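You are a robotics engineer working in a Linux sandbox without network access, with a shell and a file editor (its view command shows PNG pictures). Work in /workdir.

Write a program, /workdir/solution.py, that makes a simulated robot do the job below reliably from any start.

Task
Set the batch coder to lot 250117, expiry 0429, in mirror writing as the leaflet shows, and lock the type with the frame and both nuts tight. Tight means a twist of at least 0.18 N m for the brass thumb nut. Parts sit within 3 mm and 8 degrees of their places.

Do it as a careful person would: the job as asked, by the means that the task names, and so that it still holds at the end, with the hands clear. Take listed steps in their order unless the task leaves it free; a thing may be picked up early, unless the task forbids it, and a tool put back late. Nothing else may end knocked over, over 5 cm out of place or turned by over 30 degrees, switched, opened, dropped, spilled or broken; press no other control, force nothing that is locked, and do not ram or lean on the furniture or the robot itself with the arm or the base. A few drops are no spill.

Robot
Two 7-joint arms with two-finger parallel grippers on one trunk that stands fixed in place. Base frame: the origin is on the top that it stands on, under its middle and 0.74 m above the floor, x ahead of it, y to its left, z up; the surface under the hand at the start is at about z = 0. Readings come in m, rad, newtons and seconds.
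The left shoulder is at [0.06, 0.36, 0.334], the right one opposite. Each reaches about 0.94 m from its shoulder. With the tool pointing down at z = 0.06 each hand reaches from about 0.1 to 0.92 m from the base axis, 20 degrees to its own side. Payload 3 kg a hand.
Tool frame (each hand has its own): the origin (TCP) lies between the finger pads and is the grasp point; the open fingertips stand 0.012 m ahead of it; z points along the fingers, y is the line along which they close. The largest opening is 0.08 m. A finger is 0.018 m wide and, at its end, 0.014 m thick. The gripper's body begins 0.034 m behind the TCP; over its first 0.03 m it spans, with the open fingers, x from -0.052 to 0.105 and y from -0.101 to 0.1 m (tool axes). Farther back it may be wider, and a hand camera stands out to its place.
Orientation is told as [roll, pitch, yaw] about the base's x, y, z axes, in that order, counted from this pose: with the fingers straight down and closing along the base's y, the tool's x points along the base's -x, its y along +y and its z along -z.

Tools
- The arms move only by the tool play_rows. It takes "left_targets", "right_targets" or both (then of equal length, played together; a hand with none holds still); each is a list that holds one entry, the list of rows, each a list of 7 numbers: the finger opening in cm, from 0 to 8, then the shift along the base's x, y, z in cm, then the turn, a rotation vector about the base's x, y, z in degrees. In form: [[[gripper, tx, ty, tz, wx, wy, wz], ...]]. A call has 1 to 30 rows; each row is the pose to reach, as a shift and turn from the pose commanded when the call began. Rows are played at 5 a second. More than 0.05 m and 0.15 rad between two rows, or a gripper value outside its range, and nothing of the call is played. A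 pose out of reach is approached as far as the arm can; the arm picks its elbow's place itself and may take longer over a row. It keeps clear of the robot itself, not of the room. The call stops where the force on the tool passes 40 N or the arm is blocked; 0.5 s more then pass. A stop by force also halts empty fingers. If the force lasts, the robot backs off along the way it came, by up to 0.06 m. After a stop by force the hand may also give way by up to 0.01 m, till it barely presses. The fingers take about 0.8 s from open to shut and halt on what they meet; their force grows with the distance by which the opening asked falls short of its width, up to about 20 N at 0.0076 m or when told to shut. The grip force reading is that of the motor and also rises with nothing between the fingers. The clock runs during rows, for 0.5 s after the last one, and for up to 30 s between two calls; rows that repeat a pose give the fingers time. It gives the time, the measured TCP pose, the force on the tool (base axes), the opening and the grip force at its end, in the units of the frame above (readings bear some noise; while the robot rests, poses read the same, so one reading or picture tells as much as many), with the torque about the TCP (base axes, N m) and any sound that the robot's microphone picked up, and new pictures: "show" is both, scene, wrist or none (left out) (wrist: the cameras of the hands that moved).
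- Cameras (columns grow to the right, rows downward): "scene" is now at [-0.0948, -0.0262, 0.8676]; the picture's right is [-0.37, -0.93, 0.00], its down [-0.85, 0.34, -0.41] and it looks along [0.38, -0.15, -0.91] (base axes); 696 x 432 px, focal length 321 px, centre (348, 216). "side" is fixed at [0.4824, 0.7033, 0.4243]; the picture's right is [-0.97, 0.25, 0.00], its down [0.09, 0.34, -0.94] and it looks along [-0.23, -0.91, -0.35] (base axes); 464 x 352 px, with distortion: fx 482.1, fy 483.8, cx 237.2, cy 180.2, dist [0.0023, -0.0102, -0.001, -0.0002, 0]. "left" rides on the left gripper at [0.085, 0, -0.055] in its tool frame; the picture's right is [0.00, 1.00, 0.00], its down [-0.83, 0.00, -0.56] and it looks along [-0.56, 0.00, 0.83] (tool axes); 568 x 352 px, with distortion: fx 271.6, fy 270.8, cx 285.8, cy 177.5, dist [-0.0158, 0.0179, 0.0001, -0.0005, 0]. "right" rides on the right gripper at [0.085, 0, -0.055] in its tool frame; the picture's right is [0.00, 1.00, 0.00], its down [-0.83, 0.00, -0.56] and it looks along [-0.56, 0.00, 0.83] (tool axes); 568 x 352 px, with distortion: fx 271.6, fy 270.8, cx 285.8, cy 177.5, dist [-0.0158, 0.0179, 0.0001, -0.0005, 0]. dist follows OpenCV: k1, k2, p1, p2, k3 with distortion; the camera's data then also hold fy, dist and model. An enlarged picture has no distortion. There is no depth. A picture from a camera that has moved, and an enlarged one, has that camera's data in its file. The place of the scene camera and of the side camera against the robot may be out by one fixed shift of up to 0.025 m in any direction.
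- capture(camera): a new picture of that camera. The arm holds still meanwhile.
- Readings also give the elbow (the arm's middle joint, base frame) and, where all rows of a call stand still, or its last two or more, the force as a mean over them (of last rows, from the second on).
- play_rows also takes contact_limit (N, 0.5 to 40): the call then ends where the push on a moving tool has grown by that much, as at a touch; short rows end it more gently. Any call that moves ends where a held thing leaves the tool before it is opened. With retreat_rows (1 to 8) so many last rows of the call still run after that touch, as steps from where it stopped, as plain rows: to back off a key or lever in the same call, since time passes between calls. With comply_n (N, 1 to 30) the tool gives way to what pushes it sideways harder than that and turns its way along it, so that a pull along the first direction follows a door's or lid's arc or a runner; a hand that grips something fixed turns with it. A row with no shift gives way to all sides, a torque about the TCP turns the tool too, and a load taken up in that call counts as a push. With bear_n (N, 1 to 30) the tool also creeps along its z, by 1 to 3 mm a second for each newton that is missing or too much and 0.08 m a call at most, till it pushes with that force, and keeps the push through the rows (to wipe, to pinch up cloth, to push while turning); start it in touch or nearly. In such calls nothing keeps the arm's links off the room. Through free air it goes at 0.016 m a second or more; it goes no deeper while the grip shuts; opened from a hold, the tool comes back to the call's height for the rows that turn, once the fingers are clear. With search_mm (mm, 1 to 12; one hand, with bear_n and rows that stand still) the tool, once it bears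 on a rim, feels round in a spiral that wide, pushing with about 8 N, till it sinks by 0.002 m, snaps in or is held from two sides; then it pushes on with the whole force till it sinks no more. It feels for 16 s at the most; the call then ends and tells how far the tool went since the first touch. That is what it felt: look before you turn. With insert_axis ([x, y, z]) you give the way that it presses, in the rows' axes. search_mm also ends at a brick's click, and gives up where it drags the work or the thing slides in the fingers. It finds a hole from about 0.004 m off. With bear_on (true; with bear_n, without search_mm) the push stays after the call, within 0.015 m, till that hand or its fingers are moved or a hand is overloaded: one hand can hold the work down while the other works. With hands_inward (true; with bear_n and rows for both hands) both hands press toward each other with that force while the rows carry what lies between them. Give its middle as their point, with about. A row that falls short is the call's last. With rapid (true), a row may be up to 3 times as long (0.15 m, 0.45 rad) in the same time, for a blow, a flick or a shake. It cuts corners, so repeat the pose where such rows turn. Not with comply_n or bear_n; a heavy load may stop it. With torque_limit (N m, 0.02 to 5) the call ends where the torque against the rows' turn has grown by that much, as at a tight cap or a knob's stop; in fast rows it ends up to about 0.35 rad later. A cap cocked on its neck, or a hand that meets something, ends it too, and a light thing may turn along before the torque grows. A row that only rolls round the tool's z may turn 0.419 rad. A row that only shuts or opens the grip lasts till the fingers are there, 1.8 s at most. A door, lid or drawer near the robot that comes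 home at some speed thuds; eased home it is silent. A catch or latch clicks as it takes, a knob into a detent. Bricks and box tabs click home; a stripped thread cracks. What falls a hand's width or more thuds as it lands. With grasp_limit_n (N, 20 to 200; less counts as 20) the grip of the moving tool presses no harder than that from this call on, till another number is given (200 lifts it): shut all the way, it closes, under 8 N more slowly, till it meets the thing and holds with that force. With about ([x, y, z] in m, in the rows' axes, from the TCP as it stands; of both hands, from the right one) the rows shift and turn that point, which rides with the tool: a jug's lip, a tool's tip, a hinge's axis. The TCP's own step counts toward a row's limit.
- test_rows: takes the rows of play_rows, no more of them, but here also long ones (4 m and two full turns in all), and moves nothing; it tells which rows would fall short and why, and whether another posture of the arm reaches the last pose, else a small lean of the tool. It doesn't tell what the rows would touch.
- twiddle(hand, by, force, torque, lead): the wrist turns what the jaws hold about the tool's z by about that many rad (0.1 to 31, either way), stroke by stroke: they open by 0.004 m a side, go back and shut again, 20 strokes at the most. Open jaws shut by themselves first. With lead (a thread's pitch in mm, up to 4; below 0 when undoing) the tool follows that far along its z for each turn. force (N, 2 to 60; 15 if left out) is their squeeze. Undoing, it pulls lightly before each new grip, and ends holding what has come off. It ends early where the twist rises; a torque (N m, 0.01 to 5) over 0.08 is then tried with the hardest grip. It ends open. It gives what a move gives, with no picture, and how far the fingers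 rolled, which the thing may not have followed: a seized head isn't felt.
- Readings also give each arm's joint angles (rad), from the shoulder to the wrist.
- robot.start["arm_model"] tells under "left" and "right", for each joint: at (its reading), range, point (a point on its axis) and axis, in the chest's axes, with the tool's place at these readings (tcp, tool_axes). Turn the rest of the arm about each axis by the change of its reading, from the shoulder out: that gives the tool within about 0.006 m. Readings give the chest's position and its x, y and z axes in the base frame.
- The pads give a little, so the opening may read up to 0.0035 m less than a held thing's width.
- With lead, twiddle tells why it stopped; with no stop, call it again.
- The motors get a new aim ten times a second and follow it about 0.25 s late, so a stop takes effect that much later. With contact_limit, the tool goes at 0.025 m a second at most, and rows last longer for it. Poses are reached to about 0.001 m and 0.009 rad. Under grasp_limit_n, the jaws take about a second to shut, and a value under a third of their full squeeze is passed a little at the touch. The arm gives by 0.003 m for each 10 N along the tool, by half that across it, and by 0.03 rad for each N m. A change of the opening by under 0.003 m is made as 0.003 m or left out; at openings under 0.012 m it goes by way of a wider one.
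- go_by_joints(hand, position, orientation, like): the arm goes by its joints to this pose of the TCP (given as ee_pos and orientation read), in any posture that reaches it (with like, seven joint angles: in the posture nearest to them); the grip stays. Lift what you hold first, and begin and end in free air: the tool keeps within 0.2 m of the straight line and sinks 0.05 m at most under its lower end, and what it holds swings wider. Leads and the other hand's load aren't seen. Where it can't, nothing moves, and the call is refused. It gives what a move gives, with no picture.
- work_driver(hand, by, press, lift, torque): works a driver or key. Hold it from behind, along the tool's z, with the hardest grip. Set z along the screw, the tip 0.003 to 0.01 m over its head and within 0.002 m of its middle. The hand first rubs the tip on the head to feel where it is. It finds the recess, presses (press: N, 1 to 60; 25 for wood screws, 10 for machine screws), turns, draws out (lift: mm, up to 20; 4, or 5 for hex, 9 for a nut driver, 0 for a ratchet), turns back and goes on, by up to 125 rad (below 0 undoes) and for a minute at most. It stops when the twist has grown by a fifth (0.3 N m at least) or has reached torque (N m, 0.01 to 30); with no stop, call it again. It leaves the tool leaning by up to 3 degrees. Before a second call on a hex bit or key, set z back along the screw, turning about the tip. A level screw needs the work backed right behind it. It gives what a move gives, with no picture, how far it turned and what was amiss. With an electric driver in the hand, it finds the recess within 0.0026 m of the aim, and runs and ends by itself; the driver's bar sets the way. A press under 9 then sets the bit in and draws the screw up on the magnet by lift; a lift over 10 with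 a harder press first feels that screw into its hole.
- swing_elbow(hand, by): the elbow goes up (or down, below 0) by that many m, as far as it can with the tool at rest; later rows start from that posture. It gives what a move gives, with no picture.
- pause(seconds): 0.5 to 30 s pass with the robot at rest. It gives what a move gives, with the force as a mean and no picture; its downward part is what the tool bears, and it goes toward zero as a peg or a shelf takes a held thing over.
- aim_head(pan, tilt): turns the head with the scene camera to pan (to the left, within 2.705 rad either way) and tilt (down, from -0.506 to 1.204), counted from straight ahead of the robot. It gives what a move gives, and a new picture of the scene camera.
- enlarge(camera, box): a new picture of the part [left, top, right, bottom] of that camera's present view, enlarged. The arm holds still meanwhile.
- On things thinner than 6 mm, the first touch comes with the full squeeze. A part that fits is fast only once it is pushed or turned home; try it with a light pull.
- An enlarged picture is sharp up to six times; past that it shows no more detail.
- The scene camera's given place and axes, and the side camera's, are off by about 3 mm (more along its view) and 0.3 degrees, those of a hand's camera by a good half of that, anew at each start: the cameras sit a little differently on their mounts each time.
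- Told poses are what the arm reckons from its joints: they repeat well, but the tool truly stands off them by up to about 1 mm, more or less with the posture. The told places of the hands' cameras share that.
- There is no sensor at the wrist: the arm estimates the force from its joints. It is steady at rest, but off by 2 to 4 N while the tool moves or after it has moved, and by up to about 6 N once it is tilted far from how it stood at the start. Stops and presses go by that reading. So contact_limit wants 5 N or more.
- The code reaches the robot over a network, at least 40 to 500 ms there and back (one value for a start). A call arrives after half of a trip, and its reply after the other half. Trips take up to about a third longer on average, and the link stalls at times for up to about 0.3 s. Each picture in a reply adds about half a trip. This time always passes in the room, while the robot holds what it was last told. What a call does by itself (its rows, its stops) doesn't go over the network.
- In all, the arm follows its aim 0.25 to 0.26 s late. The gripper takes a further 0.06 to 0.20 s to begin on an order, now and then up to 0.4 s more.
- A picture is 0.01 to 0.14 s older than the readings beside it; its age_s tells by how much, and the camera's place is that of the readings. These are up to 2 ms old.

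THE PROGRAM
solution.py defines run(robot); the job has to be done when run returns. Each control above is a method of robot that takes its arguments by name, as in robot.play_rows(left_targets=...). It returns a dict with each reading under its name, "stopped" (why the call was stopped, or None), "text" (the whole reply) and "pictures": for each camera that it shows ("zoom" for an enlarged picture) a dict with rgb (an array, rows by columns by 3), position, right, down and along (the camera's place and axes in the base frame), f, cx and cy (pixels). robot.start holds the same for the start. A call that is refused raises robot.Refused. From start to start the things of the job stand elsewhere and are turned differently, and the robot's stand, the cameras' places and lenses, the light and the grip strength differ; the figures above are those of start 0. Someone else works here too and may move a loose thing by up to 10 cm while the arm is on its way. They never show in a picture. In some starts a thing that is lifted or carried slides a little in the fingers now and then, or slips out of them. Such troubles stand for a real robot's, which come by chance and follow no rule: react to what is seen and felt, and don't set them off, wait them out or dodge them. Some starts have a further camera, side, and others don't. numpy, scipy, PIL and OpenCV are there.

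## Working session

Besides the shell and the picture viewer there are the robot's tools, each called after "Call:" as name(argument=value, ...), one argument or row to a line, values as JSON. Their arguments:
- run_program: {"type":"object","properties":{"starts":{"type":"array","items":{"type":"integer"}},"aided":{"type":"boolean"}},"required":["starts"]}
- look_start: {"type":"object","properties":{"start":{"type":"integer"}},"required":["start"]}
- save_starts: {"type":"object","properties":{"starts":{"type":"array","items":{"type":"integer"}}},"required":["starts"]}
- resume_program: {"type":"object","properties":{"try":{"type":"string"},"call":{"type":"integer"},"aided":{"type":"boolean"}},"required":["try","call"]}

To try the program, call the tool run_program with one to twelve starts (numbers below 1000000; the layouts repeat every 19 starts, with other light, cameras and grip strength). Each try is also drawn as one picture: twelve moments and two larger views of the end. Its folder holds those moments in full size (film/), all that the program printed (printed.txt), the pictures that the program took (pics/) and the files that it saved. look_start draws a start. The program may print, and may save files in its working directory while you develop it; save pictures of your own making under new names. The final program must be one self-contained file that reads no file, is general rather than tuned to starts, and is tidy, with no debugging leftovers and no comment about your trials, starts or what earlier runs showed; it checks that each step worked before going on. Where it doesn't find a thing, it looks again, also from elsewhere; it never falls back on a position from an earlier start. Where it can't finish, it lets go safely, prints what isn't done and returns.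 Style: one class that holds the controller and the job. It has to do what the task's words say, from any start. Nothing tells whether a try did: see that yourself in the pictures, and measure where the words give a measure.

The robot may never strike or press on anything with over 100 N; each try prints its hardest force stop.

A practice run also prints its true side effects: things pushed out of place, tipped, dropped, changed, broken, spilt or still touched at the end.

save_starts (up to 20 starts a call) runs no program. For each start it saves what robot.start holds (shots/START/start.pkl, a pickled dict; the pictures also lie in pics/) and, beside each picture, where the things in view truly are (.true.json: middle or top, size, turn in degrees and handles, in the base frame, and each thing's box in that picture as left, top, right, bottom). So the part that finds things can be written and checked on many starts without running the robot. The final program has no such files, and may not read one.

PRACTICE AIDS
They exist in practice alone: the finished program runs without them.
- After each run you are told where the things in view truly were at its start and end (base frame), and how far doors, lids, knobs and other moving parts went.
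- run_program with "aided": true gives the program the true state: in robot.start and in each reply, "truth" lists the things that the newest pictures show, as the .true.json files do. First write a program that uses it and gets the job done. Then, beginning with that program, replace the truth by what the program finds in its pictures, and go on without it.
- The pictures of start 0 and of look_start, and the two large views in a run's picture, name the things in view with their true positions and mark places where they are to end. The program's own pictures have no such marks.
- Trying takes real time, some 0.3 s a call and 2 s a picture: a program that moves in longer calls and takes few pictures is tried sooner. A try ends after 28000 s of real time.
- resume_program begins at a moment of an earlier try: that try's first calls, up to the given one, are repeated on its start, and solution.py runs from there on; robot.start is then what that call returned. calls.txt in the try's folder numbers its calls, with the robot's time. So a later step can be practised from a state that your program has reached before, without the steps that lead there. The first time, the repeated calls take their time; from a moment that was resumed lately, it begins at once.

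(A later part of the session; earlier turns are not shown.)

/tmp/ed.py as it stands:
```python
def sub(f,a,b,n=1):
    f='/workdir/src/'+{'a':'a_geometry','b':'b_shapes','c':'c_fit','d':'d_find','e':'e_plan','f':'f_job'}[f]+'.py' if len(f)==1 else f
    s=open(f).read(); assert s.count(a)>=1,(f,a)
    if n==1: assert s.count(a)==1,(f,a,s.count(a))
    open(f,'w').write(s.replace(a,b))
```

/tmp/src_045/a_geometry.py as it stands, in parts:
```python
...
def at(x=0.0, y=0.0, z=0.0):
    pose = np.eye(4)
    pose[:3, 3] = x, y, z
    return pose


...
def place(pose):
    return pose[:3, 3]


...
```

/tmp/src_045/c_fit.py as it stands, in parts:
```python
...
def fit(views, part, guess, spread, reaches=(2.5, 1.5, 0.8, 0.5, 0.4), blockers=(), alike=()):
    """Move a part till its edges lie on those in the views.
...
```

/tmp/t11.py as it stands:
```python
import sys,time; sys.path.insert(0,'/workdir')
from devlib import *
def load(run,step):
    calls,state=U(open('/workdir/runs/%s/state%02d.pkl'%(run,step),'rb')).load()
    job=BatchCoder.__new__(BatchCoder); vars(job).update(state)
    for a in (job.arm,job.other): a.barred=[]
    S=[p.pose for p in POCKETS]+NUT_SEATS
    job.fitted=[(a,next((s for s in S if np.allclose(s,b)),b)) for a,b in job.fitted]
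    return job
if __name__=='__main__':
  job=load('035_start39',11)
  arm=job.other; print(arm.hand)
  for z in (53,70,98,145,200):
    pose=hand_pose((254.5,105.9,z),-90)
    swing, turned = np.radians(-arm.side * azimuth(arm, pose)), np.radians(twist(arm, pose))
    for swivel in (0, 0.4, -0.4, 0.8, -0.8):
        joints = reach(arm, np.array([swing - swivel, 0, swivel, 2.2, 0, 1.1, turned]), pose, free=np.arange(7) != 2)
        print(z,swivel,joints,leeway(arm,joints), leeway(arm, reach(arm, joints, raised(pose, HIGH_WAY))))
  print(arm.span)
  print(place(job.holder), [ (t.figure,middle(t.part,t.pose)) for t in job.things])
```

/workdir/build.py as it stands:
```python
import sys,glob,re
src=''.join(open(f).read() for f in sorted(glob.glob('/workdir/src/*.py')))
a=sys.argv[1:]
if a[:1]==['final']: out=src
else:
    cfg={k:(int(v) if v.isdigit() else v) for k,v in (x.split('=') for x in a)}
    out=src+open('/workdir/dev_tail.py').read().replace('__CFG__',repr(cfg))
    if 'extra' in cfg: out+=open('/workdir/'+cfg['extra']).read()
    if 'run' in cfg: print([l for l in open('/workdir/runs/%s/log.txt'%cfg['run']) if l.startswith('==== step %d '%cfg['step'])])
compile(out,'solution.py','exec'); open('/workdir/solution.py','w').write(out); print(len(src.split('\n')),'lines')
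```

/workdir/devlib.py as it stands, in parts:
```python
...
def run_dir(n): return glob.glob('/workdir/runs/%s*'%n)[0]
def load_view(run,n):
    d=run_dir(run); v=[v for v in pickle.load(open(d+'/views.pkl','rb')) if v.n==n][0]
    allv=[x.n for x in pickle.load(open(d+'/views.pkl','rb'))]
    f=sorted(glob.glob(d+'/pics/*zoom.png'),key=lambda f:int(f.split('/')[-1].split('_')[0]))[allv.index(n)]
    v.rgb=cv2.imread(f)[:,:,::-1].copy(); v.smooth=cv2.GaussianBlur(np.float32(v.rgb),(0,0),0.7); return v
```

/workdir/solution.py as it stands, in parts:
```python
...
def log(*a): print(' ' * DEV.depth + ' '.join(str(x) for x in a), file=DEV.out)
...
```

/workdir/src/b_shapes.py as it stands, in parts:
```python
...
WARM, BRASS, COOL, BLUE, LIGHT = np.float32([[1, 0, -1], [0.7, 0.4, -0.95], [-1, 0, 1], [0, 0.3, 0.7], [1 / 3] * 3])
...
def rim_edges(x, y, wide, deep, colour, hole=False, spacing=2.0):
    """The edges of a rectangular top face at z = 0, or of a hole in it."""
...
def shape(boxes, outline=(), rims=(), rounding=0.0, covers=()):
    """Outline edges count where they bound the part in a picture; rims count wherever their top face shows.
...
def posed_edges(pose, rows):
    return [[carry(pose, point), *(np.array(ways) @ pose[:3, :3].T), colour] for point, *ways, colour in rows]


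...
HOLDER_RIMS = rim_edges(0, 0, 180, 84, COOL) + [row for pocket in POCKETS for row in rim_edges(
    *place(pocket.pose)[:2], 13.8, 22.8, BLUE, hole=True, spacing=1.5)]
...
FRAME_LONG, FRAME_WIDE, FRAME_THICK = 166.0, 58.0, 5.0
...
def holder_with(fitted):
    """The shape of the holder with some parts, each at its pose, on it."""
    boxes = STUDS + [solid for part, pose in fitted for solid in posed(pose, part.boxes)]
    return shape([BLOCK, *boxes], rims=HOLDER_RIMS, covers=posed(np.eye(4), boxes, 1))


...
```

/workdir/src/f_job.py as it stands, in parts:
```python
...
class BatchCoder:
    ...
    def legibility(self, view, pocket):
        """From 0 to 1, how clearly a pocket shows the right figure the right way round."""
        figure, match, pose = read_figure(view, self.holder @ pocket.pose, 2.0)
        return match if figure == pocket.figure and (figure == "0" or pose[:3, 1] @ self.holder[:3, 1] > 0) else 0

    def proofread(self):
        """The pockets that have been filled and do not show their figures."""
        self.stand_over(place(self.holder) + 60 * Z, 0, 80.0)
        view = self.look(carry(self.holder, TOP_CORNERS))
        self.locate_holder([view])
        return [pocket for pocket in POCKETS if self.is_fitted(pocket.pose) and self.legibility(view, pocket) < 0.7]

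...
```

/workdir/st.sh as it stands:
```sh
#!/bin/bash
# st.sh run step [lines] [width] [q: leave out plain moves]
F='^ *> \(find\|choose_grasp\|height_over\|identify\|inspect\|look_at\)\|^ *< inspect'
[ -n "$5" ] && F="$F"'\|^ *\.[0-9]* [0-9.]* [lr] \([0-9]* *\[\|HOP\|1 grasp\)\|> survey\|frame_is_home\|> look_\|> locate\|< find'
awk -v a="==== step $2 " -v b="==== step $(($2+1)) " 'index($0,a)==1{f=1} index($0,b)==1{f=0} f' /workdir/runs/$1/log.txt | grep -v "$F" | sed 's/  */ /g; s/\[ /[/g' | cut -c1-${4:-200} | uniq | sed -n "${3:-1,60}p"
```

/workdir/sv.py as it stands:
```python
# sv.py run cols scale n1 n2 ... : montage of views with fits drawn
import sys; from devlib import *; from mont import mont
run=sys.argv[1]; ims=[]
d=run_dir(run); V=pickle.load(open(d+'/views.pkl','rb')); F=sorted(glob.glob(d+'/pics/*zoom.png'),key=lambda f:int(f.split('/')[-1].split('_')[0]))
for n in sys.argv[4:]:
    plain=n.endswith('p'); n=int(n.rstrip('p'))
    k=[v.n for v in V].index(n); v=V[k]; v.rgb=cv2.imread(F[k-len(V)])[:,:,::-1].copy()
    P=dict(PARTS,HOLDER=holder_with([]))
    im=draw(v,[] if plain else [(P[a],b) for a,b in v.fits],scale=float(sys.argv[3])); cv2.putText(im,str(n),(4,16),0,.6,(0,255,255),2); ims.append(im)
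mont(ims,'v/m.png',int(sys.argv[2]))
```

```bash
cd /workdir; grep "^ *read " runs/048_start33/log.txt runs/048_start26/log.txt | awk '{print $(NF=="flip"?NF-1:NF)}' | head -0; grep -h "^ *read " runs/048_start33/log.txt runs/048_start26/log.txt | awk '{k=$2; n[k]++; s[k]=s[k]" "$3":"$4} END{for(k in n) if(n[k]>5) print k,s[k]}' | sort -n | cut -c1-110; sed -n '1396,1402p' runs/048_start33/log.txt | sed 's/  */ /g' | cut -c1-200; sed -n '732,746p' runs/048_start33/log.txt | sed 's/  */ /g' | cut -c1-120 | grep -v "^ *\." ; cat lay.py
```

```text
520  2:0.97 5:0.97 0:0.97 1:0.98 1:0.98 7:0.98 0:0.99
582  2:0.98 5:0.98 0:0.98 1:0.98 1:0.98 7:0.97 0:0.98
674  2:0.98 5:0.96 0:0.98 1:0.98 1:0.97 7:0.97 0:0.98 4:0.72
818  2:0.98 5:0.97 0:0.98 1:0.98 1:0.98 7:0.97 0:0.98
835  2:0.98 5:0.96 0:0.98 1:0.98 1:0.98 7:0.98 0:0.99 4:0.98 2:0.98
893  2:0.98 5:0.97 0:0.98 1:0.97 1:0.97 7:0.97 0:0.98 4:0.98 2:0.98
908  2:0.98 5:0.98 0:0.97 1:0.98 1:0.98 7:0.98 0:0.98 4:0.97
950  2:0.97 5:0.97 0:0.98 1:0.98 1:0.98 7:0.98 0:0.97 4:0.99 2:0.98 9:0.98
1002  2:0.96 5:0.89 3:0.59 1:0.94 1:0.97 7:0.97 0:0.98 4:0.97 2:0.98
1030  2:0.98 5:0.96 0:0.98 1:0.97 1:0.98 7:0.97 0:0.98 4:0.98 2:0.99 9:0.98
1057  2:0.97 5:0.97 0:0.97 1:0.98 1:0.98 7:0.98 0:0.98 4:0.97 2:0.98 9:0.97
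1077  2:0.97 5:0.97 0:0.97 1:0.98 1:0.98 7:0.95 0:0.98 4:0.98 2:0.99 9:0.98
1124  2:0.97 5:0.97 0:0.98 1:0.97 1:0.97 7:0.96 0:0.97 4:0.98 2:0.98 9:0.98
1159  2:0.98 5:0.97 0:0.97 1:0.98 1:0.98 7:0.97 0:0.98 4:0.98 2:0.99 9:0.98
1180  2:0.98 5:0.96 0:0.98 1:0.98 1:0.98 7:0.98 0:0.98 4:0.98 2:0.99 9:0.98
1214  4:0.40 5:0.95 0:0.97 1:0.98 1:0.97 7:0.97 0:0.98 4:0.97 2:0.98 9:0.98
1454  2:0.98 5:0.97 0:0.97 1:0.97 1:0.98 7:0.98 0:0.98 4:0.98 2:0.98 9:0.97
1505  2:0.97 5:0.97 0:0.91 7:0.46 1:0.77 7:0.98 0:0.99 4:0.98 2:0.98 9:0.98
 > pick <NUT upright None [ 406.8 -141.3 14.1] y-0 z35 l1 g8.01136 s1.36> <fit right H[ 406.9 -141.3 24.6] y30.0 p0.0 o39 c0.2>
 .1088 1545.2 r 3 [ 406.8 -141.8 60.9] [-0.2 0. 30. ] F [-0.2, -2.1, 2.7] Tz -0.14 w 38.9 0.0 q3 0.0 q7 4 
 .1090 1547.8 r 8 contac=9 [ 406.1 -142.1 25.6] [ 0.3 -0.1 30. ] F [-1.6, -0.1, 2.4] Tz 0.1 w 38.9 0.1 q3 0.0 q7 4 
 .1091 1549.2 r 1 grasp_=50 [ 406.3 -141.7 25.7] [ 0.3 -0.1 30. ] F [-1.3, 0.0, 2.0] Tz 0.14 w 0.0 25.3 q3 0.0 q7 4 
 .1092 1550.7 r 1 grasp_=50 [ 406.3 -141.7 25.7] [ 0.3 -0.1 30. ] F [-1.4, 0.1, 1.8] Tz 0.13 w 39.1 0.0 q3 0.0 q7 4 
 .1093 1551.7 r 1 [ 406.3 -141.8 60.3] [ 0.3 -0.1 30.1] F [-1.0, 0.6, -0.4] Tz -0.12 w 39.1 0.1 q3 0.1 q7 3 
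 < pick False
 < proofread []
> find TYPE 4 [P[304.3 -28.2 24. ] y-90.1 l0.0]
 > choose_grasp <on its narrow side None [303.4 -27.7 41.4] y-92 z179 l105 g32 s1.10> [P[304.3 -28.2 24. ] y-90.1 l0.0]
 < choose_grasp <move right H[305.8 -27.8 65.1] y178.1 p0.0 o27 c14.8>
< find [<on its narrow side None [303.4 -27.7 41.4] y-92 z179 l105 g32 s1.10>,<move right H[305.8 -27.8 65.1] y178.1 p0.
> inspect <on its narrow side None [303.4 -27.7 41.4] y-92 z179 l105 g32 s1.10> <move right H[305.8 -27.8 65.1] y178.1 p
 > identify [303.4 -27.7 41.4]
 < identify <on its head None [301.9 -27.6 44.6] y90 z91 l178 g32 s1.13>
< inspect <on its head None [301.9 -27.6 44.6] y90 z91 l178 g32 s1.13>
> choose_grasp <on its head None [301.9 -27.6 44.6] y90 z91 l178 g32 s1.13> [P[304.3 -28.2 24. ] y-90.1 l0.0]
< choose_grasp <tilt right H[306.2 -27.9 65.4] y0.2 p46.0 o26 c4.0>
> pick <on its head None [301.9 -27.6 44.6] y90 z91 l178 g32 s1.13> <tilt right H[306.2 -27.9 65.4] y0.2 p46.0 o26 c4.0>
import json,glob,sys,numpy as np
for s in map(int,sys.argv[1:]):
    T={}
    for f in glob.glob('/workdir/shots/%d/pics/*.true.json'%s):
        j=json.load(open(f))
        for t in (j if isinstance(j,list) else j.get('things',j.get('truth'))): T[(t['name'],tuple(t['centre']))]=t
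    print(s,'; '.join('%s(%d,%d,%d)%s'%(t['name'].replace('figure ','').replace(' type','')[:6],*np.round(np.array(t['centre'])*1000),'T%s'%t['tilt'] if t.get('tilt') else '') for t in T.values() if t.get('tilt') or ('figure' in t['name'] and abs(t['centre'][2]-0.021)>.002)))
```

```bash
cd /workdir; python3 - <<'E'
exec(open('/tmp/ed.py').read())
sub('f','self.legibility(view, pocket) < 0.7]','self.legibility(view, pocket) < 0.85]')
E
awk 'length>120{print FILENAME": "FNR": "length}' src/*.py; python3 build.py most=500; cp -r src /tmp/src_049
```

```text
src/d_find.py: 159: 121
src/f_job.py: 213: 122
src/f_job.py: 371: 122
1756 lines
```

Call:
run_program(
  starts=[96,104,100,101,103,112],
)

```text
start 96: the program ran to its end; ended at 1148 s after 883 calls; force stops 0; side effects: none; picture: runs/049_start96/film.png
truly, at the start (base frame, m): blue type holder middle [0.27, 0.08, 0.029], turned -90.0 degrees; figure zero type middle [0.351, 0.388, 0.021], turned 101.0 degrees; figure zero type middle [0.464, 0.102, 0.007], turned 5.0 degrees; figure one type middle [0.463, 0.235, 0.007], turned 177.0 degrees; figure one type middle [0.177, 0.357, 0.021], turned -26.0 degrees; figure two type middle [0.187, 0.18, 0.021], turned 87.0 degrees; figure two type middle [0.16, 0.13, 0.021], turned -82.0 degrees; figure four type middle [0.377, -0.045, 0.021], turned -72.0 degrees; figure five type middle [0.287, -0.269, 0.007], turned 41.0 degrees; figure seven type middle [0.183, 0.021, 0.021], turned -94.0 degrees; figure nine type middle [0.159, -0.07, 0.021], turned 113.0 degrees; locking frame middle [0.385, 0.08, 0.019], turned -90.0 degrees; brass thumb nut middle [0.359, 0.227, 0.014], turned 138.0 degrees; brass thumb nut middle [0.408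, 0.193, 0.014], turned 86.0 degrees; coder leaflet middle [0.575, 0.08, 0.133], turned -90.0 degrees; figure three type middle [0.295, -0.089, 0.021], turned -88.0 degrees
truly, at the end (base frame, m): blue type holder middle [0.268, 0.08, 0.029], turned -92.0 degrees; figure zero type middle [0.284, 0.071, 0.037], turned -92.0 degrees; figure zero type middle [0.252, 0.055, 0.037], turned -92.0 degrees; figure one type middle [0.285, 0.105, 0.037], turned -91.0 degrees; figure one type middle [0.285, 0.088, 0.037], turned -91.0 degrees; figure two type middle [0.283, 0.037, 0.037], turned -91.0 degrees; figure two type middle [0.253, 0.088, 0.037], turned -92.0 degrees; figure four type middle [0.252, 0.071, 0.037], turned -92.0 degrees; figure five type middle [0.284, 0.054, 0.037], turned -92.0 degrees; figure seven type middle [0.286, 0.122, 0.037], turned -91.0 degrees; figure nine type middle [0.253, 0.105, 0.037], turned -92.0 degrees; locking frame middle [0.269, 0.079, 0.035], turned -92.0 degrees; brass thumb nut middle [0.27, 0.149, 0.043], turned 63.0 degrees; brass thumb nut middle [0.266, 0.011, 0.043], turned -86.0 degrees
Trouble with type 4, a 1: it slipped out of the fingers
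Trouble with type 10, a 9: no way is free
Trouble with nut 2: it slipped out of the fingers
The coder is set and locked.

start 104: the program ran to its end; ended at 1170 s after 676 calls; force stops 0; side effects: none; picture: runs/049_start104/film.png
truly, at the start (base frame, m): blue type holder middle [0.32, -0.12, 0.029], turned -90.0 degrees; figure zero type middle [0.465, 0.111, 0.021], turned -10.0 degrees; figure zero type middle [0.498, -0.005, 0.021], turned -60.0 degrees; figure one type middle [0.444, -0.233, 0.021], turned -5.0 degrees; figure one type middle [0.29, 0.231, 0.007], turned -144.0 degrees; figure two type middle [0.212, 0.116, 0.021], turned 13.0 degrees; figure two type middle [0.205, 0.18, 0.021], turned -76.0 degrees; figure four type middle [0.516, -0.169, 0.01], turned -88.0 degrees; figure five type middle [0.46, -0.352, 0.021], turned -84.0 degrees; figure seven type middle [0.255, -0.244, 0.021], turned 95.0 degrees; figure nine type middle [0.187, -0.335, 0.007], turned -1.0 degrees; locking frame middle [0.435, -0.12, 0.019], turned -90.0 degrees; brass thumb nut middle [0.368, 0.062, 0.014], turned 115.0 degrees; brass thumb nut middle [0.412, -0.3, 0.014], turned -166.0 degrees; coder leaflet middle [0.625, -0.12, 0.133], turned -90.0 degrees; figure three type middle [0.345, -0.289, 0.021], turned -88.0 degrees
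truly, at the end (base frame, m): blue type holder middle [0.319, -0.12, 0.029], turned -90.0 degrees; figure zero type middle [0.303, -0.145, 0.037], turned 90.0 degrees; figure zero type middle [0.335, -0.129, 0.037], turned -90.0 degrees; figure one type middle [0.335, -0.112, 0.037], turned -90.0 degrees; figure one type middle [0.335, -0.095, 0.037], turned -90.0 degrees; figure two type middle [0.335, -0.162, 0.037], turned -90.0 degrees; figure two type middle [0.303, -0.111, 0.037], turned -90.0 degrees; figure four type middle [0.303, -0.128, 0.037], turned -90.0 degrees; figure five type middle [0.335, -0.145, 0.037], turned -90.0 degrees; figure seven type middle [0.336, -0.078, 0.037], turned -90.0 degrees; figure nine type middle [0.303, -0.094, 0.037], turned -90.0 degrees; locking frame middle [0.319, -0.119, 0.035], turned -90.0 degrees; brass thumb nut middle [0.319, -0.051, 0.043], turned -102.0 degrees; brass thumb nut middle [0.319, -0.189, 0.043], turned -32.0 degrees
Trouble with nut 2: the holder is not where it was
The coder is set and locked.

start 100: the program ran to its end; ended at 908 s after 551 calls; force stops 0; side effects: none; picture: runs/049_start100/film.png
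truly, at the start (base frame, m): blue type holder middle [0.317, -0.12, 0.029], turned -89.0 degrees; figure zero type middle [0.468, 0.107, 0.021], turned 162.0 degrees; figure zero type middle [0.428, 0.085, 0.021], turned 90.0 degrees; figure one type middle [0.327, 0.099, 0.021], turned -23.0 degrees; figure one type middle [0.234, -0.104, 0.021], turned -80.0 degrees; figure two type middle [0.227, -0.224, 0.021], turned 51.0 degrees; figure two type middle [0.195, 0.13, 0.021], turned 132.0 degrees; figure four type middle [0.4, -0.285, 0.021], turned -55.0 degrees; figure five type middle [0.466, -0.362, 0.021], turned -134.0 degrees; figure seven type middle [0.226, -0.167, 0.021], turned -67.0 degrees; figure nine type middle [0.225, -0.32, 0.021], turned -112.0 degrees; locking frame middle [0.432, -0.118, 0.019], turned -89.0 degrees; brass thumb nut middle [0.451, 0.001, 0.014], turned -142.0 degrees; brass thumb nut middle [0.385, 0.022, 0.014], turned -104.0 degrees; coder leaflet middle [0.62, -0.091, 0.133], turned -90.0 degrees; figure three type middle [0.345, -0.288, 0.021], turned -87.0 degrees
truly, at the end (base frame, m): blue type holder middle [0.316, -0.12, 0.029], turned -89.0 degrees; figure zero type middle [0.3, -0.145, 0.037], turned -89.0 degrees; figure zero type middle [0.332, -0.128, 0.037], turned 91.0 degrees; figure one type middle [0.331, -0.111, 0.037], turned -89.0 degrees; figure one type middle [0.331, -0.094, 0.037], turned -89.0 degrees; figure two type middle [0.332, -0.161, 0.037], turned -89.0 degrees; figure two type middle [0.299, -0.112, 0.037], turned -89.0 degrees; figure four type middle [0.3, -0.128, 0.037], turned -89.0 degrees; figure five type middle [0.332, -0.145, 0.037], turned -89.0 degrees; figure seven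 type middle [0.331, -0.077, 0.037], turned -89.0 degrees; figure nine type middle [0.299, -0.095, 0.037], turned -89.0 degrees; locking frame middle [0.316, -0.12, 0.035], turned -89.0 degrees; brass thumb nut middle [0.314, -0.051, 0.043], turned 172.0 degrees; brass thumb nut middle [0.317, -0.189, 0.043], turned 168.0 degrees
The coder is set and locked.

start 101: the program ran to its end; ended at 1434 s after 907 calls; force stops 0; side effects: none; picture: runs/049_start101/film.png
truly, at the start (base frame, m): blue type holder middle [0.32, 0.08, 0.029], turned -90.0 degrees; figure zero type middle [0.41, 0.366, 0.021], turned -178.0 degrees; figure zero type middle [0.514, 0.067, 0.007], turned 129.0 degrees; figure one type middle [0.463, 0.189, 0.021], turned 112.0 degrees; figure one type middle [0.206, 0.278, 0.021], turned -77.0 degrees; figure two type middle [0.224, 0.376, 0.021], turned 43.0 degrees; figure two type middle [0.235, 0.091, 0.021], turned -142.0 degrees; figure four type middle [0.392, -0.045, 0.021], turned -148.0 degrees; figure five type middle [0.306, -0.245, 0.021], turned 2.0 degrees; figure seven type middle [0.219, -0.176, 0.021], turned 59.0 degrees; figure nine type middle [0.272, -0.037, 0.021], turned 125.0 degrees; locking frame middle [0.435, 0.08, 0.019], turned -90.0 degrees; brass thumb nut middle [0.497, 0.141, 0.014], turned 162.0 degrees; brass thumb nut middle [0.455, -0.134, 0.014], turned -40.0 degrees; coder leaflet middle [0.625, 0.08, 0.133], turned -90.0 degrees; figure three type middle [0.345, -0.089, 0.021], turned -88.0 degrees
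truly, at the end (base frame, m): blue type holder middle [0.318, 0.08, 0.029], turned -91.0 degrees; figure zero type middle [0.334, 0.071, 0.037], turned 89.0 degrees; figure zero type middle [0.302, 0.054, 0.037], turned -91.0 degrees; figure one type middle [0.334, 0.087, 0.037], turned -92.0 degrees; figure one type middle [0.335, 0.104, 0.037], turned -92.0 degrees; figure two type middle [0.333, 0.036, 0.037], turned -91.0 degrees; figure two type middle [0.302, 0.089, 0.037], turned -91.0 degrees; figure four type middle [0.302, 0.072, 0.037], turned -91.0 degrees; figure five type middle [0.334, 0.054, 0.037], turned -91.0 degrees; figure seven type middle [0.335, 0.122, 0.037], turned -92.0 degrees; figure nine type middle [0.303, 0.106, 0.037], turned -91.0 degrees; locking frame middle [0.318, 0.079, 0.035], turned -91.0 degrees; brass thumb nut middle [0.32, 0.149, 0.043], turned 105.0 degrees; brass thumb nut middle [0.316, 0.011, 0.043], turned -139.0 degrees
Trouble with type 1, a 2: it has slid in the fingers, which would meet its neighbours
Trouble with type 2, a 5: it slipped out of the fingers
Trouble with type 6, a 7: it slipped out of the fingers
Trouble with nut 2: the holder is not where it was
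The coder is set and locked.

start 103: the program ran to its end; ended at 826 s after 613 calls; force stops 0; side effects: none; picture: runs/049_start103/film.png
truly, at the start (base frame, m): blue type holder middle [0.32, 0.08, 0.029], turned -90.0 degrees; figure zero type middle [0.308, 0.394, 0.021], turned 93.0 degrees; figure zero type middle [0.397, 0.207, 0.021], turned -176.0 degrees; figure one type middle [0.499, 0.112, 0.021], turned 41.0 degrees; figure one type middle [0.175, 0.156, 0.01], turned -86.0 degrees; figure two type middle [0.245, 0.024, 0.021], turned 124.0 degrees; figure two type middle [0.211, 0.224, 0.021], turned -146.0 degrees; figure four type middle [0.49, -0.094, 0.021], turned -71.0 degrees; figure five type middle [0.334, -0.147, 0.021], turned -6.0 degrees; figure seven type middle [0.264, -0.279, 0.007], turned 179.0 degrees; figure nine type middle [0.207, -0.022, 0.021], turned -73.0 degrees; locking frame middle [0.435, 0.08, 0.019], turned -90.0 degrees; brass thumb nut middle [0.463, 0.191, 0.014], turned 94.0 degrees; brass thumb nut middle [0.424, -0.05, 0.014], turned -77.0 degrees; coder leaflet middle [0.625, 0.08, 0.133], turned -90.0 degrees; figure three type middle [0.345, -0.089, 0.021], turned -88.0 degrees
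truly, at the end (base frame, m): blue type holder middle [0.319, 0.08, 0.029], turned -91.0 degrees; figure zero type middle [0.334, 0.071, 0.037], turned 89.0 degrees; figure zero type middle [0.302, 0.055, 0.037], turned 89.0 degrees; figure one type middle [0.335, 0.088, 0.037], turned -91.0 degrees; figure one type middle [0.335, 0.105, 0.037], turned -91.0 degrees; figure two type middle [0.303, 0.088, 0.037], turned -91.0 degrees; figure two type middle [0.334, 0.037, 0.037], turned -91.0 degrees; figure four type middle [0.302, 0.071, 0.037], turned -91.0 degrees; figure five type middle [0.334, 0.054, 0.037], turned -91.0 degrees; figure seven type middle [0.335, 0.122, 0.037], turned -91.0 degrees; figure nine type middle [0.303, 0.105, 0.037], turned -91.0 degrees; locking frame middle [0.319, 0.08, 0.035], turned -91.0 degrees; brass thumb nut middle [0.317, 0.011, 0.043], turned -12.0 degrees; brass thumb nut middle [0.32, 0.149, 0.043], turned 23.0 degrees
The coder is set and locked.

start 112: the program ran to its end; ended at 945 s after 596 calls; force stops 0; side effects: none; picture: runs/049_start112/film.png
truly, at the start (base frame, m): blue type holder middle [0.27, 0.03, 0.029], turned -90.0 degrees; figure zero type middle [0.385, 0.313, 0.021], turned 125.0 degrees; figure zero type middle [0.337, 0.057, 0.021], turned -178.0 degrees; figure one type middle [0.428, 0.222, 0.021], turned 27.0 degrees; figure one type middle [0.243, 0.355, 0.021], turned 166.0 degrees; figure two type middle [0.167, -0.004, 0.021], turned 90.0 degrees; figure two type middle [0.167, 0.244, 0.021], turned -139.0 degrees; figure four type middle [0.295, -0.185, 0.021], turned -98.0 degrees; figure five type middle [0.401, -0.205, 0.021], turned -10.0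 degrees; figure seven type middle [0.194, 0.066, 0.021], turned -178.0 degrees; figure nine type middle [0.109, 0.072, 0.01], turned 91.0 degrees; locking frame middle [0.385, 0.03, 0.019], turned -90.0 degrees; brass thumb nut middle [0.316, 0.202, 0.014], turned -96.0 degrees; brass thumb nut middle [0.449, -0.157, 0.014], turned -3.0 degrees; coder leaflet middle [0.575, 0.03, 0.133], turned -90.0 degrees; coder work board middle [0.3, 0.03, 0.008], turned -90.0 degrees
truly, at the end (base frame, m): blue type holder middle [0.27, 0.03, 0.029], turned -90.0 degrees; figure zero type middle [0.286, 0.021, 0.037], turned 90.0 degrees; figure zero type middle [0.254, 0.004, 0.037], turned 90.0 degrees; figure one type middle [0.286, 0.038, 0.037], turned -90.0 degrees; figure one type middle [0.286, 0.055, 0.037], turned -91.0 degrees; figure two type middle [0.254, 0.038, 0.037], turned -90.0 degrees; figure two type middle [0.286, -0.013, 0.037], turned -90.0 degrees; figure four type middle [0.254, 0.021, 0.037], turned -90.0 degrees; figure five type middle [0.286, 0.004, 0.037], turned -90.0 degrees; figure seven type middle [0.286, 0.072, 0.037], turned -91.0 degrees; figure nine type middle [0.254, 0.055, 0.037], turned -91.0 degrees; locking frame middle [0.27, 0.029, 0.035], turned -91.0 degrees; brass thumb nut middle [0.27, 0.099, 0.043], turned 164.0 degrees; brass thumb nut middle [0.27, -0.039, 0.043], turned 65.0 degrees
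The coder is set and locked.
```

```bash
cd /workdir; for r in 104 101; do grep -B9 -m1 "holder is not where" runs/049_start$r/log.txt | grep "held\|fit \|Runt" | sed 's/  */ /g' | cut -c1-170; done; grep -B12 -m1 "no way is free" runs/049_start96/log.txt | sed 's/  */ /g' | cut -c1-190; grep -h "^ *fit .*HOLDER" runs/049*/log.txt | awk '{print $NF}' | sort -n | head -20 | tr '\n' ' '
```

```text
 held 553 NUT P[ 315.4 -189.4 88.9] y-81.7 l0.3 moved [ 0.4 -0.13 -1.19 0.03 0. 0. ] share 0.97
 fit 553 HOLDER P[ 315.3 -119.6 32. ] y-89.8 l0.0 moved [-0.41 0.8 0. 0.03 0. -0.18] share 0.11
 ! RuntimeError('the holder is not where it was')
 held 721 NUT P[313. 11.8 89.5] y98.1 l0.3 moved [ 0.41 0.17 -0.83 -0.01 0. 0. ] share 1.00
 fit 721 HOLDER P[310.7 80.3 32. ] y-90.3 l0.0 moved [-0.02 -2.67 -0.04 -0. 0.01 -0.26] share 0.08
 ! RuntimeError('the holder is not where it was')
0.08 0.11 0.31 0.39 0.40 0.45 0.47 0.56 0.57 0.68 0.69 0.71 0.72 0.72 0.72 0.76 0.78 0.78 0.81 0.82 
```

```bash
cd /workdir; grep -B22 -m1 "holder is not where" runs/049_start104/log.txt | grep "fit \|locate\|====" | sed 's/  */ /g' | cut -c1-150; grep -B25 -m1 "holder is not where" runs/049_start101/log.txt | grep "fit \|locate\|====" | sed 's/  */ /g' | cut -c1-150;  for r in 104 101 96 100 103 112; do grep -B4 "==== step 15" runs/049_start$r/log.txt | grep "fit " | sed 's/  */ /g' | cut -c1-150; done; ./st.sh 049_start96 11 1,400 170 | grep -B14 -m1 "^> recover" | cut -c1-170
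```

```text
 < choose_grasp <fit left H[ 413.5 -299.6 24.7] y15.0 p0.0 o39 c4.7>
 < find [<NUT upright None [ 413.5 -299.5 14.2] y-0 z-104 l0 g8.00821 s1.31>,<fit left H[ 413.5 -299.6 24.7] y15.0 p0.0 o39 c4.7>]
 > inspect <NUT upright None [ 413.5 -299.5 14.2] y-0 z-104 l0 g8.00821 s1.31> <fit left H[ 413.5 -299.6 24.7] y15.0 p0.0 o39 c4.7>
 < choose_grasp <fit left H[ 411.7 -300.1 24.5] y15.0 p0.0 o39 c4.7>
 > pick <NUT upright None [ 411.6 -300.2 14. ] y-0 z21 l1 g8.00821 s1.37> <fit left H[ 411.7 -300.1 24.5] y15.0 p0.0 o39 c4.7>
 fit 553 HOLDER P[ 315.3 -119.6 32. ] y-89.8 l0.0 moved [-0.41 0.8 0. 0.03 0. -0.18] share 0.11
 < choose_grasp <fit right H[ 456.2 -133.3 24.2] y30.0 p0.0 o39 c0.7>
 < find [<NUT upright None [ 456.1 -133.3 13.7] y0 z36 l0 g8.01366 s1.33>,<fit right H[ 456.2 -133.3 24.2] y30.0 p0.0 o39 c0.7>]
 > inspect <NUT upright None [ 456.1 -133.3 13.7] y0 z36 l0 g8.01366 s1.33> <fit right H[ 456.2 -133.3 24.2] y30.0 p0.0 o39 c0.7>
 < choose_grasp <fit right H[ 455. -134.4 24.6] y45.0 p0.0 o37 c0.1>
 > pick <NUT upright None [ 455. -134.4 14.1] y-0 z46 l1 g8.01798 s1.38> <fit right H[ 455. -134.4 24.6] y45.0 p0.0 o37 c0.1>
 fit 721 HOLDER P[310.7 80.3 32. ] y-90.3 l0.0 moved [-0.02 -2.67 -0.04 -0. 0.01 -0.26] share 0.08
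 fit 540 HOLDER P[ 314.5 -120. 32. ] y-89.6 l0.0 moved [ 0.28 -6.13 -0.27 0.01 -0.03 0.24] share 0.68
 fit 706 HOLDER P[313.4 80.3 32. ] y-90.0 l0.0 moved [-0.11 -5.83 -0.21 0.02 -0.03 0.01] share 0.71
 fit 724 HOLDER P[269.6 79.5 31.9] y-90.1 l0.1 moved [-0.07 -0.06 -0.17 -0.05 -0.04 -0.02] share 0.83
 fit 450 HOLDER P[ 316.4 -120.1 31.6] y-88.6 l0.0 moved [-0.03 -0.48 -0.13 -0. 0.01 0.33] share 0.91
 fit 516 HOLDER P[320.8 80.3 31.9] y-90.2 l0.1 moved [-0.23 0.69 0.17 0.13 -0.01 -0.1 ] share 0.97
 fit 508 HOLDER P[270. 29.2 31.9] y-90.2 l0.0 moved [-0.12 -0.1 -0.15 -0. 0.01 -0.14] share 0.72
 .539 652.3 r 1 [401.1 -319.2 661.4] [-0.1 0. -0.2] F [-0.2, 1.2, 0.8] Tz 0.07 w 19.0 0.1 q3 0.0 q7 7 
 .541 659.6 l 30 [173.1 -46.1 128.7] [-0.2 0.1 129.2] F [0.9, 0.9, -1.0] Tz 0.12 w 34.2 0.1 q3 0.3 q7 -155 
 .542 660.8 l 3 [158.2 -70.9 89.9] [0.2 -0.1 113.4] F [-0.4, 0.0, 1.0] Tz 0.19 w 34.2 0.1 q3 0.3 q7 -163 
 < identify <upright 9 [159.9 -69.8 19.9] y113 z109 l1 g8.00998 s1.62>
< choose_grasp <fit left H[159.8 -69.6 36.4] y113.3 p0.0 o34 c2.2>
> pick <upright 9 [159.9 -69.8 19.9] y113 z109 l1 g8.00998 s1.62> <fit left H[159.8 -69.6 36.4] y113.3 p0.0 o34 c2.2>
 .546 663.5 l 3 [158.8 -69.5 71.1] [0.2 -0.1 113.5] F [0.9, 0.3, 0.1] Tz 0.16 w 34.2 0.0 q3 0.3 q7 -161 
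 .548 665.8 l 8 contac=9 [159.7 -69.8 36.1] [0.3 -0.1 113.5] F [0.5, 0.4, -0.1] Tz 0.18 w 34.2 0.0 q3 0.2 q7 -158 
 .549 667.0 l 1 grasp_=50 [159.6 -69.6 36. ] [-0.2 0.2 113.2] F [-0.5, -0.4, 0.9] Tz 0.17 w 16.0 38.9 q3 0.2 q7 -157 
 .550 667.8 l 1 [159. -69.4 70.2] [0. -0.1 113.3] F [0.5, 0.6, -0.6] Tz 0.0 w 16.0 38.7 q3 0.3 q7 -160 
< pick True
.552 674.7 l 30 [384. 154.2 239.7] [-0.1 0. -16.2] F [0.5, 0.2, 0.1] Tz -0.02 w 16.0 39.3 q3 0.2 q7 11 
.553 675.9 l 3 [399.6 169.8 249.3] [-0.1 0. -0.4] F [-0.5, -0.4, 0.2] Tz -0.02 w 16.0 38.8 q3 0.2 q7 24 
!go failed H[253.7 104.4 98. ] y-90.0 p-0.0
> recover
```

```bash
cd /workdir; cat > /tmp/t22.py <<'E'
import sys; sys.path.insert(0,'/workdir'); sys.path.insert(0,'/tmp')
from t11 import *
import re
for run in sys.argv[1:]:
  d=run_dir(run); L=open(d+'/log.txt').read()
  for step in (14,15):
    try: job=load(run,step); job2=load(run,step+1)
    except Exception as e: continue
    seg=L.split('==== step %d '%(step+1))[0]
    n=int(re.findall(r'fit (\d+) HOLDER',seg)[-1]); v=load_view(run,n)
    part=holder_with(job2.fitted); sp=[5,5,1,.5,.5,3]
    out=[]
    for p,R in ((part,(9,6,4,3,2,1.5)),(part,(4,3,2,1.5)),):
        pose,s=fit([v],p,job.holder,sp,R); out.append('%s %.2f'%(place(pose)[:2].round(1),s))
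    p2=shape(part.boxes,rims=HOLDER_RIMS+posed_edges(at(z=6),rim_edges(0,0,FRAME_LONG,FRAME_WIDE,LIGHT)),covers=[b for b in part.covers if b[1][0]<50])
    for R in ((9,6,4,3,2,1.5),(4,3,2,1.5)):
        pose,s=fit([v],p2,job.holder,sp,R); out.append('F %s %.2f'%(place(pose)[:2].round(1),s))
    print(run,n,'was',place(job.holder)[:2].round(1),' | '.join(out))
E
python3 /tmp/t22.py 049_start104 049_start101 049_start96 049_start100 049_start103 049_start112 048_start33; python3 sv.py 049_start104 1 1.5 540
```

```text
049_start104 540 was [ 320.7 -120. ] [ 314.5 -120. ] 0.68 | [ 320.1 -119.9] 0.73 | F [ 319.5 -119.8] 0.73 | F [ 319.5 -119.8] 0.73
049_start104 672 was [ 314.5 -120. ] [ 319.7 -120. ] 1.00 | [ 319.7 -120. ] 1.00 | F [ 319.6 -118.9] 0.95 | F [ 319.6 -118.9] 0.95
049_start101 706 was [319.7  80.1] [313.4  80.3] 0.71 | [319.3  80.4] 0.82 | F [319.   80.4] 0.84 | F [319.   80.4] 0.84
049_start101 899 was [313.4  80.3] [317.   69.7] 0.83 | [317.3  80. ] 1.00 | F [317.3  79.9] 0.96 | F [317.3  79.9] 0.96
049_start96 724 was [270.1  79.2] [269.6  79.5] 0.82 | [269.6  79.5] 0.82 | F [270.1  79.3] 0.75 | F [270.1  79.4] 0.73
049_start96 867 was [269.6  79.5] [268.7  80.3] 1.00 | [268.7  80.3] 1.00 | F [269.1  80. ] 0.97 | F [269.1  80. ] 0.97
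049_start100 450 was [ 317.1 -120. ] [ 316.4 -120.1] 0.90 | [ 316.4 -120.1] 0.90 | F [ 316.1 -120.1] 0.93 | F [ 316.1 -120.1] 0.93
049_start100 547 was [ 316.4 -120.1] [ 315.8 -120. ] 1.00 | [ 315.8 -120. ] 1.00 | F [ 315.8 -119.9] 0.97 | F [ 315.8 -119.9] 0.97
049_start103 516 was [320.1  81.3] [320.8  80.3] 0.96 | [320.8  80.3] 0.96 | F [321.1  80.2] 0.91 | F [321.1  80.2] 0.91
049_start103 609 was [320.8  80.3] [319.   80.8] 1.00 | [319.   80.8] 1.00 | F [319.   81.2] 0.97 | F [319.   81.2] 0.97
049_start112 508 was [270.   29.1] [270.   29.2] 0.72 | [270.   29.2] 0.71 | F [270.5  28.6] 0.73 | F [270.5  28.6] 0.73
049_start112 592 was [270.   29.2] [269.5  29.2] 1.00 | [269.5  29.2] 1.00 | F [269.9  28.2] 0.98 | F [269.9  28.2] 0.98
048_start33 1364 was [317.2 -20.1] [316.5 -18. ] 0.82 | [316.5 -18. ] 0.83 | F [316.4 -17.9] 0.85 | F [316.4 -17.9] 0.85
048_start33 1629 was [316.5 -17.9] [315.6 -21.9] 1.00 | [315.6 -21.9] 1.00 | F [315.9 -22.9] 0.96 | F [315.9 -22.9] 0.96
```

View /workdir/v/m.png

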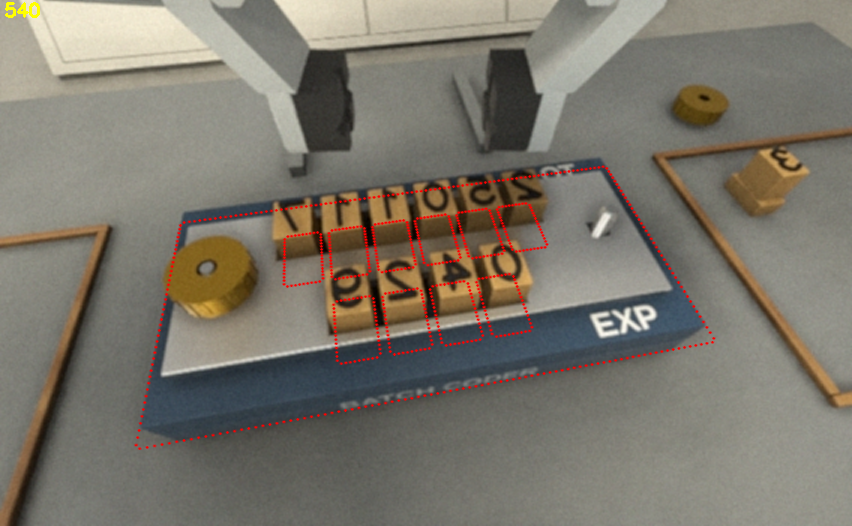

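```bash
cd /workdir && ls && wc -l src/*.py && grep -n "def locate_holder" -A45 src/d_find.py && cat /tmp/t22.py
```

```text
__pycache__
build.py
cand.pkl
dev.py
dev_tail.py
devlib.py
geo.py
lay.py
mont.py
pics
runs
shots
showlog.py
solution.py
src
st.sh
start0
state.pkl
sv.py
v
x1.py
x2.py
x3.py
x4.py
x5.py
x6.py
x7.py
x8.py
  168 src/a_geometry.py
  146 src/b_shapes.py
  102 src/c_fit.py
  247 src/d_find.py
  314 src/e_plan.py
  778 src/f_job.py
 1755 total
```

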